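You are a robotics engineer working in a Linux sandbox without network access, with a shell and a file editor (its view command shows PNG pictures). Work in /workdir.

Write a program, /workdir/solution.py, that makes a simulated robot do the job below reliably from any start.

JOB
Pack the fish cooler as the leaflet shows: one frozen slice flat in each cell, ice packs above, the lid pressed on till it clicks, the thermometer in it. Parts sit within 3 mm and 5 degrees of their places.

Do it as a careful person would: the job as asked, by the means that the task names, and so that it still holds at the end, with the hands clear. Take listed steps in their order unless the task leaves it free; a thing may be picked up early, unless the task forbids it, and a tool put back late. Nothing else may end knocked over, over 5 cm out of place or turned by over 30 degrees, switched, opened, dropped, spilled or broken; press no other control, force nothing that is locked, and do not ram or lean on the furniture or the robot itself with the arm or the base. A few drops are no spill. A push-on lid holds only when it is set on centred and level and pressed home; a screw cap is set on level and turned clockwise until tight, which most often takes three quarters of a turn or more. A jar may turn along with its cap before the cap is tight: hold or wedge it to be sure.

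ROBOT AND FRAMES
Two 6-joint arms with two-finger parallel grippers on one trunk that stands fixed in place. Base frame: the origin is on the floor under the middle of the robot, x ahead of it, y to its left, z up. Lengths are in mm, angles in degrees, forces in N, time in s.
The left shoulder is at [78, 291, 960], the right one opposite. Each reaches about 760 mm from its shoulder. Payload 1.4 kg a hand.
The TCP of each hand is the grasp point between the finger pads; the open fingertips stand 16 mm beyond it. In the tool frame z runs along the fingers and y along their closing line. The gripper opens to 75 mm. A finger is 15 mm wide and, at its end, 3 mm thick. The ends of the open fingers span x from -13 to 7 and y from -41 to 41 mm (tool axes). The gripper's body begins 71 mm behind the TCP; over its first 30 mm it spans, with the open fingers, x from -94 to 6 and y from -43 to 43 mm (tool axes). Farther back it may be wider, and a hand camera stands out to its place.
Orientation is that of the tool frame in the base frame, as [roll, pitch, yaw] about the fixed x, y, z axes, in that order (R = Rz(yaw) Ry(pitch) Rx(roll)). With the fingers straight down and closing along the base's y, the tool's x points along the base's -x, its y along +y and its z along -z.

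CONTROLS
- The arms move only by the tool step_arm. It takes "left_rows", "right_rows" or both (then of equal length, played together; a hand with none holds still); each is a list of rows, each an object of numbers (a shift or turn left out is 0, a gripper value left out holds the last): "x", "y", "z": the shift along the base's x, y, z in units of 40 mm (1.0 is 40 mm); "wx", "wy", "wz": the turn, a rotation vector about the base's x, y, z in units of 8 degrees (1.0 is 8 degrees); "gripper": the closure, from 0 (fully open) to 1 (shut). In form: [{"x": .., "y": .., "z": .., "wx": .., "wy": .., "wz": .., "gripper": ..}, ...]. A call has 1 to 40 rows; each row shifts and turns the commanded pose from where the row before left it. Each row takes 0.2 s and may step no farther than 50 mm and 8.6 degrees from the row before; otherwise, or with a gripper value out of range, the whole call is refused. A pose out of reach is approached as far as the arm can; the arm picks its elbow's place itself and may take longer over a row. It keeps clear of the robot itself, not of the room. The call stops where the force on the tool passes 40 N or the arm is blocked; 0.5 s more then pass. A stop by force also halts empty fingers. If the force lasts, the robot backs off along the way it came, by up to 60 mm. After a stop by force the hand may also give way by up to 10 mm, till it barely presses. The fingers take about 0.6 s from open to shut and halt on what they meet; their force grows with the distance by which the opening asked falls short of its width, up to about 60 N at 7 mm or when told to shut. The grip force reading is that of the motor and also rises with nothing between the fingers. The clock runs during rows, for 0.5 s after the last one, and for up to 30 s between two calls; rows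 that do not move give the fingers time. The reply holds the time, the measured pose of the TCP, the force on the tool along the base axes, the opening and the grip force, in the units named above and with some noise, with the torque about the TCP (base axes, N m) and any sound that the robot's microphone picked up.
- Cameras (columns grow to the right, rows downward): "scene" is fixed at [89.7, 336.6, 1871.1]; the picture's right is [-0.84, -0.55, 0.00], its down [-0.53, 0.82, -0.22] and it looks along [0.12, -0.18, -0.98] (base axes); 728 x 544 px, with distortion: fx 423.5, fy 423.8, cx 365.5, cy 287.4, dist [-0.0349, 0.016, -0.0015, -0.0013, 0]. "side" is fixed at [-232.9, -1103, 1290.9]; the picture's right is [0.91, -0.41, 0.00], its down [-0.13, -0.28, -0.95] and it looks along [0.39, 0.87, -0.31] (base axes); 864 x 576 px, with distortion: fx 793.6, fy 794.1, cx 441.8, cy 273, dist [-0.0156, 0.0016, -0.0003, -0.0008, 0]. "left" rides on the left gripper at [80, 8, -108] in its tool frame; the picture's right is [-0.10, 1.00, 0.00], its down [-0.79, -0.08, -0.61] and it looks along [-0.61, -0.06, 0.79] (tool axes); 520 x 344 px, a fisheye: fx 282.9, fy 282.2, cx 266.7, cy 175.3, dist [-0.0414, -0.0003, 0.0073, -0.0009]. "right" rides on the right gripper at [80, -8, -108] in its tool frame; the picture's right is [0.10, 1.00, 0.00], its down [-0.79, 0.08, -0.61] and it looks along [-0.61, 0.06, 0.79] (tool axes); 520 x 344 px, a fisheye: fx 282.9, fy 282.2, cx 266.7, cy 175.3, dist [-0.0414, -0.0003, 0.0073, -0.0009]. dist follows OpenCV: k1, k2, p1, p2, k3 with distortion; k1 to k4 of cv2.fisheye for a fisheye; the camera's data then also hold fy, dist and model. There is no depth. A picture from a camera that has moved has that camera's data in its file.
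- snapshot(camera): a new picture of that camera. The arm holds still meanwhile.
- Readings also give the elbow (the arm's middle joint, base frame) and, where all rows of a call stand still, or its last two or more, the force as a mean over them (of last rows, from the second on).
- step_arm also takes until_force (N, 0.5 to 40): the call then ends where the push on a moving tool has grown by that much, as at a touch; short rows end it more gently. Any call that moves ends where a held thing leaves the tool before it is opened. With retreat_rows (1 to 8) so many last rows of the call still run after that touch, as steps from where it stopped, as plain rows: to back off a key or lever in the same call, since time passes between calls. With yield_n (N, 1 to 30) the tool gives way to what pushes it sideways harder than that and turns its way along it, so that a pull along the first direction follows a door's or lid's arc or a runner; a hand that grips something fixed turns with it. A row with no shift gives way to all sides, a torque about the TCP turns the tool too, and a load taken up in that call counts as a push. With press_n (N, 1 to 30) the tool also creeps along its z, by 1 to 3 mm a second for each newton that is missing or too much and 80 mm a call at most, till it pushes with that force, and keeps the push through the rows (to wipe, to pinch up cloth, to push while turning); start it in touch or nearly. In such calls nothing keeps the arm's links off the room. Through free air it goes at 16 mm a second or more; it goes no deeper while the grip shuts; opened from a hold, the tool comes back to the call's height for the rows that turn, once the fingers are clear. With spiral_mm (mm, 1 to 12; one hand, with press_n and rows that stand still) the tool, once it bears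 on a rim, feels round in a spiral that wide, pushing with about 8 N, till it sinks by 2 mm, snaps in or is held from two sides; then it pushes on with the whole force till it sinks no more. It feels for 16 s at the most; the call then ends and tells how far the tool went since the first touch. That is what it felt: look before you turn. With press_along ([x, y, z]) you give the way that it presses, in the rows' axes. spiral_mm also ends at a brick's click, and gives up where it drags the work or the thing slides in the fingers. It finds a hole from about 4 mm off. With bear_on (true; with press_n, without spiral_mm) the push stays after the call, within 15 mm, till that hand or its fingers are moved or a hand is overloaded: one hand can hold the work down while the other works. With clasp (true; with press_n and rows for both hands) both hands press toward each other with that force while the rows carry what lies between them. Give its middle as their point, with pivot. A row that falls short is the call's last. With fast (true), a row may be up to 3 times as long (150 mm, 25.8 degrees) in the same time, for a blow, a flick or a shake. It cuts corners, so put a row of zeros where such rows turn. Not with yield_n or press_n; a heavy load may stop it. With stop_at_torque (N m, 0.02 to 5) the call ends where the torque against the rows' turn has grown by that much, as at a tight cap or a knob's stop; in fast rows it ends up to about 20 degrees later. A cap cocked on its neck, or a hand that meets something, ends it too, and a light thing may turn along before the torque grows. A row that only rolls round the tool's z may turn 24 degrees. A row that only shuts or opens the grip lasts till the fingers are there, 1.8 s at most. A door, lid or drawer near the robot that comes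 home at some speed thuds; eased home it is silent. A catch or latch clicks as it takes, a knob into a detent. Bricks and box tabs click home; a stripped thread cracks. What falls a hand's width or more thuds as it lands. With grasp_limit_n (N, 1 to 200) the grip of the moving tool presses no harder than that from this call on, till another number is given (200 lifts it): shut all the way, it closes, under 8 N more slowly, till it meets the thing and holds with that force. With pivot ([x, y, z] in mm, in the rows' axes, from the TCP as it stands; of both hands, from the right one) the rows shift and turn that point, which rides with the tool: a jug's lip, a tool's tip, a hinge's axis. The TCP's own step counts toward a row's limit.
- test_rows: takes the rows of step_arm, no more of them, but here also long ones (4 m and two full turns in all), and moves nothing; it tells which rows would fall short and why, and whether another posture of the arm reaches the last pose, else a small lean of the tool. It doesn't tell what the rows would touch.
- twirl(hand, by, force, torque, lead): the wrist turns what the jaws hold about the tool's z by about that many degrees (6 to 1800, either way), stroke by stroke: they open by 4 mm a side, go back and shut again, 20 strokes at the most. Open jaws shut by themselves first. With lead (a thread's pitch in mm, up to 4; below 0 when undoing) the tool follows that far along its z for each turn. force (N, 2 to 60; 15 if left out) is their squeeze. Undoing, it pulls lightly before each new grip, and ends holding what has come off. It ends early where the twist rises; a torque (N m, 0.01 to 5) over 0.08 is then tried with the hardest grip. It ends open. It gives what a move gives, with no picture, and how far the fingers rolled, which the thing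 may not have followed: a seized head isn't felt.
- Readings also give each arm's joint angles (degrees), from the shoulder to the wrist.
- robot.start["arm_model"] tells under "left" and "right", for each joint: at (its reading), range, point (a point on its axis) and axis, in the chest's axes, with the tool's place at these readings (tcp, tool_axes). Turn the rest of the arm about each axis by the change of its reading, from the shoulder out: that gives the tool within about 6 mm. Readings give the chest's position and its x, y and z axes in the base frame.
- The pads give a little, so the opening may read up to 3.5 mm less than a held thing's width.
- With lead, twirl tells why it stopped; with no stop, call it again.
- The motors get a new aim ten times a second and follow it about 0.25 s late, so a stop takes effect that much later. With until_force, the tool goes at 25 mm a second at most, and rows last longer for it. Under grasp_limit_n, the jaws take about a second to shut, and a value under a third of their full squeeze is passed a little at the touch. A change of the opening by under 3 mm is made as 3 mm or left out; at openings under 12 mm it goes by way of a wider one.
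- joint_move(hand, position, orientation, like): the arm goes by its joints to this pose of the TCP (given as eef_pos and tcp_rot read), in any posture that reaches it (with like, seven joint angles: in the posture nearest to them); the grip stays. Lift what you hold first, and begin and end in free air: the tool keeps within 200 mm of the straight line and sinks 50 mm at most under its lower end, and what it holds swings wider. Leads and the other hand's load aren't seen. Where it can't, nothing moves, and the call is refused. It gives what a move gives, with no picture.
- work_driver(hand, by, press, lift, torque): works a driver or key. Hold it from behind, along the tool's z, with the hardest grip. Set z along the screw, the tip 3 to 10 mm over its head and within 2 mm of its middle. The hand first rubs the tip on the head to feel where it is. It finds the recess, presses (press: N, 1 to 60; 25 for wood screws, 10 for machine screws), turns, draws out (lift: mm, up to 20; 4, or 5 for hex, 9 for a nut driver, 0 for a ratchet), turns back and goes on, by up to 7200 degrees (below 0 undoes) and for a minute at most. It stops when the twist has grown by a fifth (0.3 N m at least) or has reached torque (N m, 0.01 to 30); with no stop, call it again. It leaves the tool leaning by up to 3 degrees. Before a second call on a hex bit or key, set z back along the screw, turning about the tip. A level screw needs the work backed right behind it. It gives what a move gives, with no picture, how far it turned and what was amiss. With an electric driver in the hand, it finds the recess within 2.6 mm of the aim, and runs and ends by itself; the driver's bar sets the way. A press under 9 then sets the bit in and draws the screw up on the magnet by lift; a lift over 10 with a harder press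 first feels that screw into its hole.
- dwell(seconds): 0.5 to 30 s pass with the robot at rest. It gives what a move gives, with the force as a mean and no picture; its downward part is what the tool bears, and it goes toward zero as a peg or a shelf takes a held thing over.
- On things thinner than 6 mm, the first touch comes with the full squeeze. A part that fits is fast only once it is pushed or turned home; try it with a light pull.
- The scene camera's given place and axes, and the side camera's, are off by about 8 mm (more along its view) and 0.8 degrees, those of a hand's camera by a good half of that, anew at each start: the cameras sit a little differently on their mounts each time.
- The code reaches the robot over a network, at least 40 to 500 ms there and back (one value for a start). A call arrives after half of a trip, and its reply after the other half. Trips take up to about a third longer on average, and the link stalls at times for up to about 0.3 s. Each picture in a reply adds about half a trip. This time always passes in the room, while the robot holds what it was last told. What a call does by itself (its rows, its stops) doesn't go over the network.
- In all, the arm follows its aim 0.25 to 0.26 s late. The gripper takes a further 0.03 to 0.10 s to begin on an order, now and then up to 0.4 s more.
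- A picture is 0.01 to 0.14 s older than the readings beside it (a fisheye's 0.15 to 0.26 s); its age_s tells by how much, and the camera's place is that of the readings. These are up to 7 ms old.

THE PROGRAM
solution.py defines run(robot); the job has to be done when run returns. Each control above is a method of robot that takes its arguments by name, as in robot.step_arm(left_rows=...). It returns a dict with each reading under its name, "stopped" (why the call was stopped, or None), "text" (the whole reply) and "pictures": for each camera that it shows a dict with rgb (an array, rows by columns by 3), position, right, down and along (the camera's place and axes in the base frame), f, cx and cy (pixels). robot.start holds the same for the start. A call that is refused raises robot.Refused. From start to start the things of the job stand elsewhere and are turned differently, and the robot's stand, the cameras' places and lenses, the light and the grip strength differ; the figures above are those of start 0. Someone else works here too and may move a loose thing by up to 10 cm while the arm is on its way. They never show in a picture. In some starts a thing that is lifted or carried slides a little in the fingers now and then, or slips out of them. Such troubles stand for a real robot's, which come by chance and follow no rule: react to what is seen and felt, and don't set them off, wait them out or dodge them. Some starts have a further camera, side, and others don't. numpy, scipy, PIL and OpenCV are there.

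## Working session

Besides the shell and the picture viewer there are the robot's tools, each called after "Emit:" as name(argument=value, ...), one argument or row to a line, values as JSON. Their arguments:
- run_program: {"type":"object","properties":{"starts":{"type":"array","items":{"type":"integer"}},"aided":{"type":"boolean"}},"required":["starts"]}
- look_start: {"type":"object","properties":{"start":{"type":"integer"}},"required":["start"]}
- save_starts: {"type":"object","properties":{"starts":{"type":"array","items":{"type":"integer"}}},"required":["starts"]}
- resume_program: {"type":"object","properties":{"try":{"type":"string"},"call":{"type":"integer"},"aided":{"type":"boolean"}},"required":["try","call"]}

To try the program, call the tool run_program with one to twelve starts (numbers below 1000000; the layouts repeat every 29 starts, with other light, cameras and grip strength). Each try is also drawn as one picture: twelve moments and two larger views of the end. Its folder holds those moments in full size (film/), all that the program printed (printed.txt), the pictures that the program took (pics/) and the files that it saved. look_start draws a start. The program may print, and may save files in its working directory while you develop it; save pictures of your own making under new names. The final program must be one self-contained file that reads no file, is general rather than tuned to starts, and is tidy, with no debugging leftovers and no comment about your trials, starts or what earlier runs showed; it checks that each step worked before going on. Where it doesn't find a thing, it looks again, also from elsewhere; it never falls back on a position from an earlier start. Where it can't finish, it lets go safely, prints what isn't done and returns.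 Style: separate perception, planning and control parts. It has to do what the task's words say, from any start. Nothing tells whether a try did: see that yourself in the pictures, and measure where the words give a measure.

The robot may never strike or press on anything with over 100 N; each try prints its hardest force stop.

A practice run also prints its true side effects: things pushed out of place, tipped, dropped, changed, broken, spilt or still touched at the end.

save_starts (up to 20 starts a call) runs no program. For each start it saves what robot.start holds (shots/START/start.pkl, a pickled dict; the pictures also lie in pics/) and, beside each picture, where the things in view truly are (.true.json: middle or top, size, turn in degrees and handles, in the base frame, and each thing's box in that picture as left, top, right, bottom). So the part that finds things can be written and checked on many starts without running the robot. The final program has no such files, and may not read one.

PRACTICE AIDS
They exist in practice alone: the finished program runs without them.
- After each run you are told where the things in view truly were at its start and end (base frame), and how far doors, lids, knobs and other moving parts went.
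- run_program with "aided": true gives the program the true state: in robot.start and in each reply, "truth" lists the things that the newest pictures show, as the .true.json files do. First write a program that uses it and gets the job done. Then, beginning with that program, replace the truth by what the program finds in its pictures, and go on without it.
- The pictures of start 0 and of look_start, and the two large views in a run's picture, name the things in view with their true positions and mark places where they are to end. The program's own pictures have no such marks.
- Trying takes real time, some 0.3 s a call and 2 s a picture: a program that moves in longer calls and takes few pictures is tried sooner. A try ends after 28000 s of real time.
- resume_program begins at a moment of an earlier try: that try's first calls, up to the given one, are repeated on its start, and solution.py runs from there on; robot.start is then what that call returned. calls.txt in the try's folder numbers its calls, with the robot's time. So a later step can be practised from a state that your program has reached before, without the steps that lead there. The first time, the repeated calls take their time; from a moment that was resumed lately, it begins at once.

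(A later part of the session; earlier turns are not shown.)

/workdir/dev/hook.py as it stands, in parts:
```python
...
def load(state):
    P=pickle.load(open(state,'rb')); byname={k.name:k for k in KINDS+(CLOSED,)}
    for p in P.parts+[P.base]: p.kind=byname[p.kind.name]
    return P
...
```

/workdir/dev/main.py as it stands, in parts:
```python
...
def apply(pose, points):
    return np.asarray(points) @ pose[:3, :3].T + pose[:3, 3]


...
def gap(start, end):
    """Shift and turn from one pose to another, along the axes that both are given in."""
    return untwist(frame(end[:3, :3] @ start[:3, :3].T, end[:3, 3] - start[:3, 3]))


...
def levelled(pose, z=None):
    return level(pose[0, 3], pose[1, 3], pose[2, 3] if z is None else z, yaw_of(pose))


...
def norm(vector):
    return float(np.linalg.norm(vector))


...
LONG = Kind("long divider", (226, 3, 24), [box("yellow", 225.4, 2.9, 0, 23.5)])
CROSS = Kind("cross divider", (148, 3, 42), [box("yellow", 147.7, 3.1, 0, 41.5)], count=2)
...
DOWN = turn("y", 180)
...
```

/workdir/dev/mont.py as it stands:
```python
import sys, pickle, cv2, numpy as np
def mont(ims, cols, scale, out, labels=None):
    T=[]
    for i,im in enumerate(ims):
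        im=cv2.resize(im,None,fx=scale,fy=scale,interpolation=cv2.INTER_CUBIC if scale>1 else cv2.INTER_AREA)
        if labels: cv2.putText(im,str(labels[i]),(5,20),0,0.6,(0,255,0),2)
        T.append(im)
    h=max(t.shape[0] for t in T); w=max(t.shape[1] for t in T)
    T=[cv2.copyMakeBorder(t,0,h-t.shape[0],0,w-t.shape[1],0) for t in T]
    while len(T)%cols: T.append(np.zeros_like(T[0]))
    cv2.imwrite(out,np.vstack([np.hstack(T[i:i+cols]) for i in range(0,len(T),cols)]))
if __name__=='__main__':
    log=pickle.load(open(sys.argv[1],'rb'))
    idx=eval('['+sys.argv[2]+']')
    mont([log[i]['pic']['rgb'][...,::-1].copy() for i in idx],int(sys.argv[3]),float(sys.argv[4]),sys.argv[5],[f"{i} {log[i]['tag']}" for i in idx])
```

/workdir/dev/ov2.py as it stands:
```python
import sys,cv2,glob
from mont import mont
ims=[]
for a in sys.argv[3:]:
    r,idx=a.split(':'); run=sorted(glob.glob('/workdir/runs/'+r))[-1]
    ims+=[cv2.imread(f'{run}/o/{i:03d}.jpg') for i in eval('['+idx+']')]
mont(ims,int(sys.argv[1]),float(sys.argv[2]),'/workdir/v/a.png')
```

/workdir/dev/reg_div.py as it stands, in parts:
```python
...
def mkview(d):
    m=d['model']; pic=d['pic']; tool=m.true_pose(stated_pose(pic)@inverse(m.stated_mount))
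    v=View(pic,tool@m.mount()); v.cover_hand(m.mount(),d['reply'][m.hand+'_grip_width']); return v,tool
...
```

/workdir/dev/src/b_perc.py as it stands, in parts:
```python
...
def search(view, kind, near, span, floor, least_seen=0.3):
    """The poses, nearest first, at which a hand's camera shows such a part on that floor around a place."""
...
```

View /workdir/v/a.png

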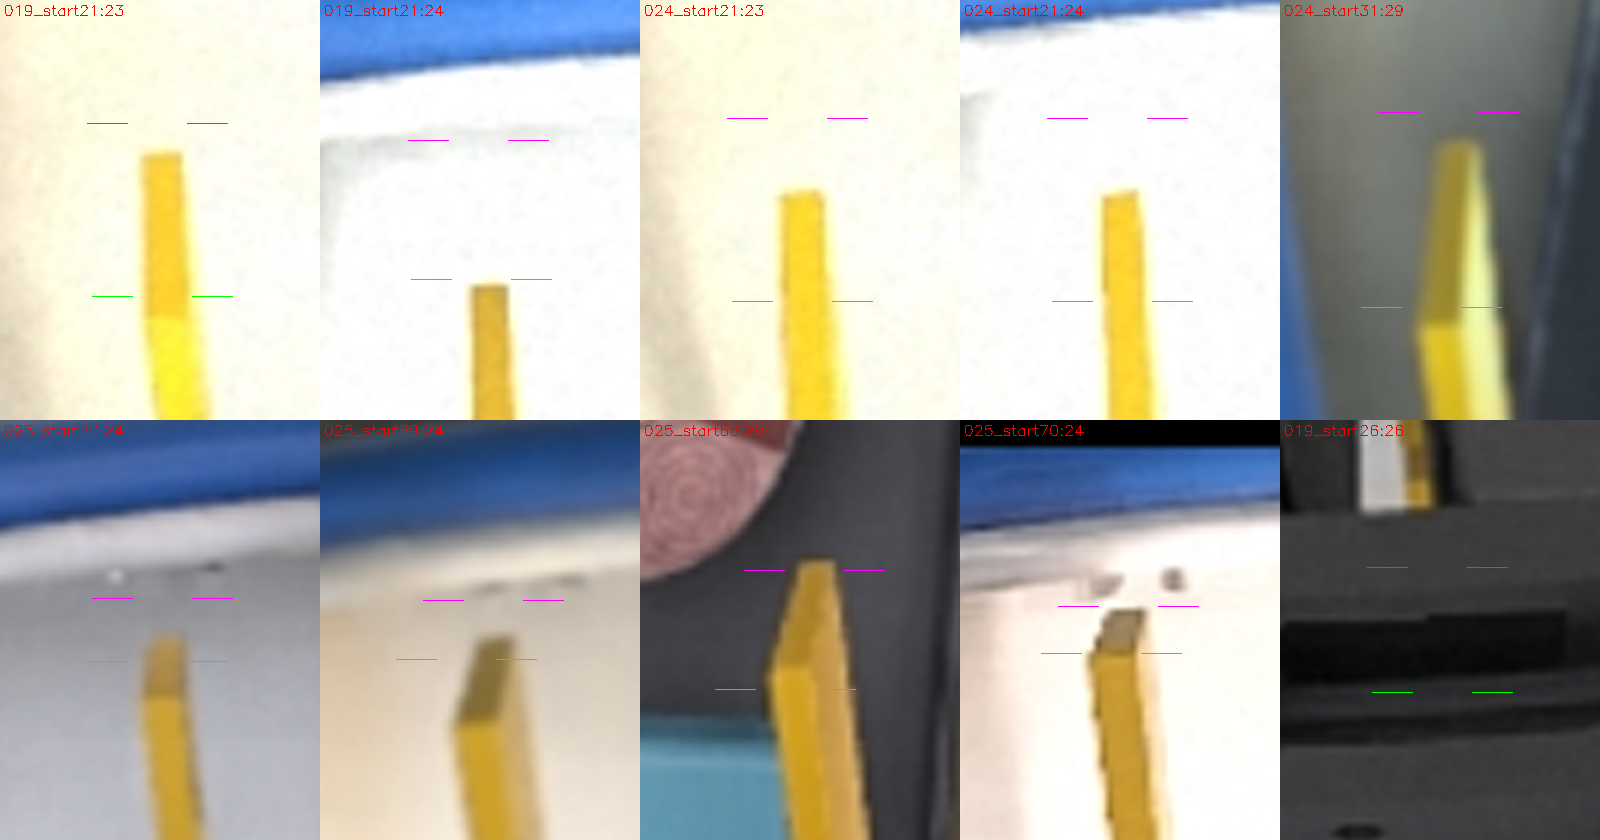

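```bash
cd /workdir/dev; export OMP_NUM_THREADS=1 OPENBLAS_NUM_THREADS=1; cat > z5.py <<'EOF'
from reg_div import *
def tr(d,kind,near):
    T=[np.array(t['centre']) for t in d['truth'] or [] if kind.name in t['name']]
    return min(T,key=lambda t:norm(t-near)) if T else None
for run in sorted(glob.glob('../runs/02[45]_start*')):
    out=[]; off=None
    L=open(run+'/log.txt').readlines()
    for i,l in enumerate(L):
        m=re.search(r'PIC (\d+) left (take_hold|place)',l)
        if not m: continue
        d=pickle.load(open(f'{run}/raw/{int(m[1]):03d}.pkl','rb')); 
        if m[2]=='take_hold':
            for k in L[i+1:i+3]:
                q=re.search(r'refit (\w+) divider \S+ \S+ \((\S+) (\S+) (\S+) y',k)
                if q:
                    kind=LONG if q[1]=='long' else CROSS; c=np.array(q.groups()[1:],float)+(0,0,kind.size[2]/2); t=tr(d,kind,c); off=t-c; s=f'\n  {q[1]} pick off {off}'
            continue
        if d['load'] and 'divider' in d['load'][0]:
            v,tool=mkview(d); P=tool@d['load'][1]; c=apply(P,(0,0,kind.size[2]/2)); t=tr(d,kind,c+off)
            tb=[np.array(t['centre']) for t in d['truth'] if 'base' in t['name']]
            if t is not None: out.append(s+f' H{m[1]} {(t-c-off)@P[:3,:3]}'+(f'b{(tb[0]-d["base"][:3,3]-(0,0,31)-off)@P[:3,:3]}' if s=='' and tb else '')); s=''
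    print(run[8:],''.join(out))
EOF
python3 z5.py | cut -c1-210
```

```text
024_start21 
  long pick off [-8.2 -7.5 -0.6] H23 [  4.5   6.6 -10.9] H24 [  0.5   6.2 -10.1]b[2.2 8.3 0.3] H25 [ -0.2   6.7 -10.4]b[1.2 6.4 0.3]
  cross pick off [-6.4 -5.3 -0.3] H29 [-8.  -0.8  3.5] H30 [-8.6 -1.8  3.3]b[-8.3 -0.4  0.2]
  cross pick off [-6.1 -7.1 -0.2] H34 [-8.2 -0.1  3.2] H35 [-9.1  0.1  3.6]b[-8.9  0.9  0.4]
024_start31 
  long pick off [  3.1 -13.1  -0.3] H23 [ 0.4 -0.3  0.1] H24 [ 0.2 -1.4  0.6]b[-0.9  0.8 -0.1] H25 [ 0.7 -1.6  5.8]b[-2.3 -1.9 -0. ]
  cross pick off [  3.3 -12.6  -1.2] H29 [3.5 1.3 1.2] H30 [2.6 1.6 0.6]b[ 1.  -0.6  2.2]
  cross pick off [  3.5 -12.5  -1.5] H34 [ 2.   0.7 -0.9] H35 [ 1.5 -0.8  0.4]b[-0.4  1.   1.8]
024_start35 
  long pick off [-4.1 -9.1  0.1] H26 [ 2.3  1.  -0.1] H27 [-0.   1.  -1.5]b[-0.1  1.   0.8] H28 [ 0.7  1.4 -0.9]b[-0.2  0.7 -0.4]
  cross pick off [ -4.3 -10.2  -0.1] H32 [0.4 0.7 0.7] H33 [0.5 1.5 0.3]b[-1.4  1.6  1.3]
  cross pick off [ -3.7 -10.3  -0.2] H37 [-2.3  0.3 -1.9] H38 [-2.4  0.7 -0.3]b[-2.2  0.2  1. ]
024_start38 
  long pick off [ 2.2 -7.6 -0.1] H23 [-1.6 -4.   3.9] H24 [-0.1 -3.7  3.4]b[ 2.9 -5.8  1.4] H25 [ 0.4 -3.8  2.5]b[ 0.3 -4.9 -0.2]
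  cross pick off [  2.9 -10.3  -0.2] H29 [5.6 4.8 4. ] H30 [3.6 4.3 5. ]b[5.8 4.9 0.6]
  cross pick off [ 2.8 -9.  -0.3] H34 [1.6 5.6 3.8] H35 [3.3 3.9 3.6]b[6.7 4.  1.2]
024_start42 
  long pick off [23.4  6.9 -0.4] H23 [-1.3  2.2 -2.8] H24 [-1.7  2.  -1.3]b[-1.8  1.2 -0.8] H25 [-1.3  1.9 -1. ]b[-1.6  1.8  0.7]
  cross pick off [23.8  6.4  0. ] H29 [1.9 2.8 3.4] H30 [ 1.   2.3 -0.7]b[2.3 2.6 2.3]
  cross pick off [23.8  6.2  0. ] H34 [0.9 3.1 2. ] H35 [0.7 1.9 2. ]b[1.6 2.7 0.8]
025_start62 
  long pick off [-14.5  13.    0.7] H23 [5.  1.6 1.3] H24 [3.5 1.3 1.9]b[-0.4  2.3 -0.2] H25 [4.2 2.1 5.7]b[-0.1  1.3 -0.8]
  cross pick off [-14.1  12.4  -0.4] H29 [4.2 1.  1.5] H30 [3.9 0.6 1.4]b[3.  0.5 0.3]
  cross pick off [-12.8  11.9  -0.3] H34 [2.4 2.7 3. ] H35 [2.7 1.7 1.4]b[4.2 1.4 1.7]
025_start65 
025_start66 
  long pick off [  0.2 -13.7  -0.4] H23 [-0.5 -1.1  2.6] H24 [ 1.7 -2.9  0.6]b[ 0.5 -2.1  1.2] H25 [ 0.7 -3.3  1.3]b[ 1.4 -3.5  1. ]
  cross pick off [  1.7 -14.1  -1.5] H29 [-8.2  0.5 -0.6] H30 [-6.3  1.2  1. ]b[-4.6 -1.   2.1]
  cross pick off [  1.6 -14.1  -1.5] H35 [-3.6  1.   1.5] H36 [-5.8 -1.3  1.6]b[-2.6 -0.1  2.6]
025_start68 
  long pick off [ 17.1 -13.6  -0.5] H23 [-0.6  3.7  3.1] H24 [-0.3  3.   3.1]b[-2.6  2.9 -0.4] H25 [-0.   2.4  2.9]b[-1.2  3.5 -0.3]
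  cross pick off [ 18.5 -15.2   0.2] H30 [0.3 3.1 6.4] H31 [0.3 3.  5.3]b[2.2 3.4 0.7]
  cross pick off [ 17.6 -13.4  -0.1] H35 [2.8 2.8 4.7] H36 [2.5 0.5 4.2]b[4.2 1.4 1. ]
025_start69 
  long pick off [-3.8 -3.1 -0.4] H23 [ 2.3 -0.1 -1. ] H24 [ 3.4  0.3 -2.1]b[-0.6 -1.4  0.8] H25 [ 2.6  0.2 -2.3]b[ 0.1 -0.4 -0.3]
025_start70 
  long pick off [  9.2 -14.3  -0.4] H23 [ 1.9 -2.1  1.8] H24 [ 3.  -1.8  0. ]b[ 1.9 -1.4  1.1] H25 [ 2.8 -1.7  0.7]b[ 2.2 -1.8  0.4]
  cross pick off [12.5 -3.1 -0.6] H33 [10.7 -8.2  1.5] H34 [10.4 -9.4  1.2]b[-2.3 -8.2  0.8]
  cross pick off [  9.  -14.3  -1.8] H42 [3.  2.6 1.7] H43 [1.6 2.1 1.4]b[1.3 2.5 2.1]
025_start72 
  long pick off [-26.4   2.2   0.1] H23 [3.6 1.  0.6] H24 [3.2 0.7 0.6]b[ 0.2  0.8 -0.1] H25 [0.8 1.2 1.1]b[ 1.   0.  -0.2]
  cross pick off [-26.2   0.3  -0.6] H29 [2.2 1.  1. ] H30 [ 2.9 -0.7  0.3]b[1.6 0.8 0.7]
  cross pick off [-26.   -0.3   0.7] H34 [0.4 2.  1.1] H35 [2.  0.8 0.8]b[ 1.4  2.5 -0.1]
025_start73 
  long pick off [ 1.3 22.5  0.4] H22 [-1.1 -1.   0.1] H23 [-0.6 -1.5  1.2]b[-2.8 -1.2 -0.5] H24 [-2.4 -0.8  1.1]b[-0.9 -0.9 -0.5]
  cross pick off [ 1.6 22.3 -0.9] H28 [-0.8  0.6  2.5] H29 [-2.3  0.5  2. ]b[-0.2  0.7  2.9]
  cross pick off [ 2.2 21.6 -1.5] H34 [-4.2  0.6  1.8] H35 [-4.5 -0.2  1.5]b[-1.5  1.1  2.5]
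```

```bash
cd /workdir/dev; export OMP_NUM_THREADS=1 OPENBLAS_NUM_THREADS=1; cat > z6.py <<'EOF'
from reg_div import *
for run in sorted(glob.glob('../runs/02[45]_start*'))+['../runs/019_start21']:
    M=pickle.load(open(run+'/mot.pkl','rb')); out=[]
    for i,m in enumerate(M[:-2]):
        if m['who']=='grip' and 1<m['w']<4 and M[i+1]['who']=='_follow':
            j=i
            while M[j]['who']=='grip': j-=1
            R=levelled(m['true']@DOWN)[:3,:3]; g=lambda a,b:np.r_[gap(a,b)[:3]@R,gap(a,b)[3:]@R]
            out.append(f"\n   close {g(M[j]['true'],m['true'])} rise {g(m['true'],M[i+1]['true'])} F{M[i+1]['F']}")
    print(run[8:],''.join(out[:2]))
EOF
python3 z6.py | cut -c1-210; python3 ov2.py 3 0.7 024_start21:22,23,25
```

```text
024_start21 
   close [-0.7  0.2 -2.7 -0.1  0.3 -0. ] rise [-1.1  1.4 42.6  0.7  0.5  0.1] F[0.4, -0.5, -0.4]
   close [-0.4 -0.  -1.2  0.1 -0.2 -0.1] rise [-0.6  0.  42.7  0.6  0.7  0.1] F[0.2, -0.2, -1.0]
024_start31 
   close [ 0.3 -0.3 -0.9 -0.2  0.1  0.2] rise [-0.2  2.1 44.8  0.5  0.2 -0.1] F[-0.4, -0.1, -0.7]
   close [-0.8  0.9 -0.7  0.1  0.   0. ] rise [-0.6  1.5 45.8  0.4  0.3 -0.1] F[0.6, -0.2, -0.9]
024_start35 
   close [-0.3 -1.8 -0.8 -0.3 -0.1 -0.1] rise [-1.3  2.5 45.8  0.5  0.2  0.2] F[-0.5, -0.5, 0.4]
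   close [ 0.2 -1.6 -0.3 -0.2 -0.1 -0. ] rise [-1.4  1.9 48.3  0.7  0.4 -0.1] F[0.1, 0.4, -0.8]
024_start38 
   close [-0.4  0.9 -0.1  0.4  0.1  0.1] rise [-1.2  1.6 46.2  0.1  0.3  0.2] F[-0.1, -1.0, 0.4]
   close [ 0.1 -0.1  1.   0.  -0.2 -0.2] rise [-1.6  0.2 44.7  0.4  0.9 -0. ] F[0.4, -0.5, -1.5]
024_start42 
   close [ 0.5  0.1 -1.1  0.1 -0.4  0.3] rise [-0.7  2.6 45.6  0.6  0.2  0.1] F[1.1, 0.1, -0.5]
   close [-0.3  1.2 -1.4  0.2 -0.   0.3] rise [-2.2  2.3 45.5  0.3  0.3  0. ] F[0.3, -0.6, -1.9]
025_start62 
   close [-0.2  0.1 -0.   0.   0.1  0.2] rise [-2.2  0.3 46.9  0.4  0.2 -0. ] F[-0.1, -0.4, -0.6]
   close [ 0.1  0.6 -0.5  0.1 -0.2  0.1] rise [-1.7  0.8 46.6  0.2  0.3  0. ] F[0.2, 0.5, -1.5]
025_start65 
025_start66 
   close [ 0.5 -0.8 -0.6 -0.4  0.  -0.2] rise [-0.7  1.  45.5  0.6  0.4  0.1] F[0.5, 0.2, -1.7]
   close [-0.1 -0.1 -0.  -0.1 -0.  -0. ] rise [-1.1  1.4 45.2  0.4  0.5  0. ] F[-0.2, -0.1, -1.1]
025_start68 
   close [-1.1  0.7 -0.6  0.2  0.1 -0.3] rise [-2.8  2.5 44.3  0.4  0.3  0.1] F[-0.4, 1.0, -1.4]
   close [ 0.6 -0.1 -0.3  0.1  0.2  0. ] rise [-1.1  0.5 46.5  0.4  0.6  0.1] F[-0.3, -0.1, -1.2]
025_start69 
   close [-0.6  0.2 -1.1 -0.  -0.  -0.1] rise [-2.1  1.3 44.6  0.4  0.3 -0.1] F[0.1, -0.5, -1.1]
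025_start70 
   close [ 0.5 -1.3 -1.4 -0.3 -0.4 -0.2] rise [-1.3  1.9 45.   0.5  0.7  0.1] F[0.0, -0.2, -1.3]
   close [ 1.  -3.2 -0.5 -0.8 -0.1 -0. ] rise [-3.6  0.3 45.8  0.4  0.8 -0.1] F[-0.5, -0.6, -1.2]
025_start72 
   close [ 0.8 -1.2 -0.7 -0.4 -0.2 -0.1] rise [-1.2  2.6 46.3  0.5  0.2  0.1] F[-0.7, -0.1, -1.4]
   close [ 0.3 -0.6 -1.1 -0.1  0.1  0.2] rise [-1.   1.9 45.8  0.5  0.4  0.1] F[-0.3, -0.2, 0.0]
025_start73 
   close [-0.2 -1.5 -0.7 -0.3 -0.1  0. ] rise [-0.1  0.6 47.   0.1  0.1 -0. ] F[0.2, 0.5, -0.7]
   close [ 0.5 -0.9 -0.9 -0.1 -0.2  0.1] rise [-1.7  1.5 47.1  0.5  0.4  0.1] F[-0.6, -0.9, -1.0]
019_start21 
   close [ 1.  -1.   0.7 -0.2  0.   0. ] rise [-1.2  1.9 42.   0.8  0.4 -0.1] F[0.7, 0.0, -1.0]
   close [ 0.3 -1.   4.1 -0.2 -0.1  0. ] rise [-2.   2.3 42.4  0.7  0.4  0.1] F[-0.4, 0.4, -0.8]
```

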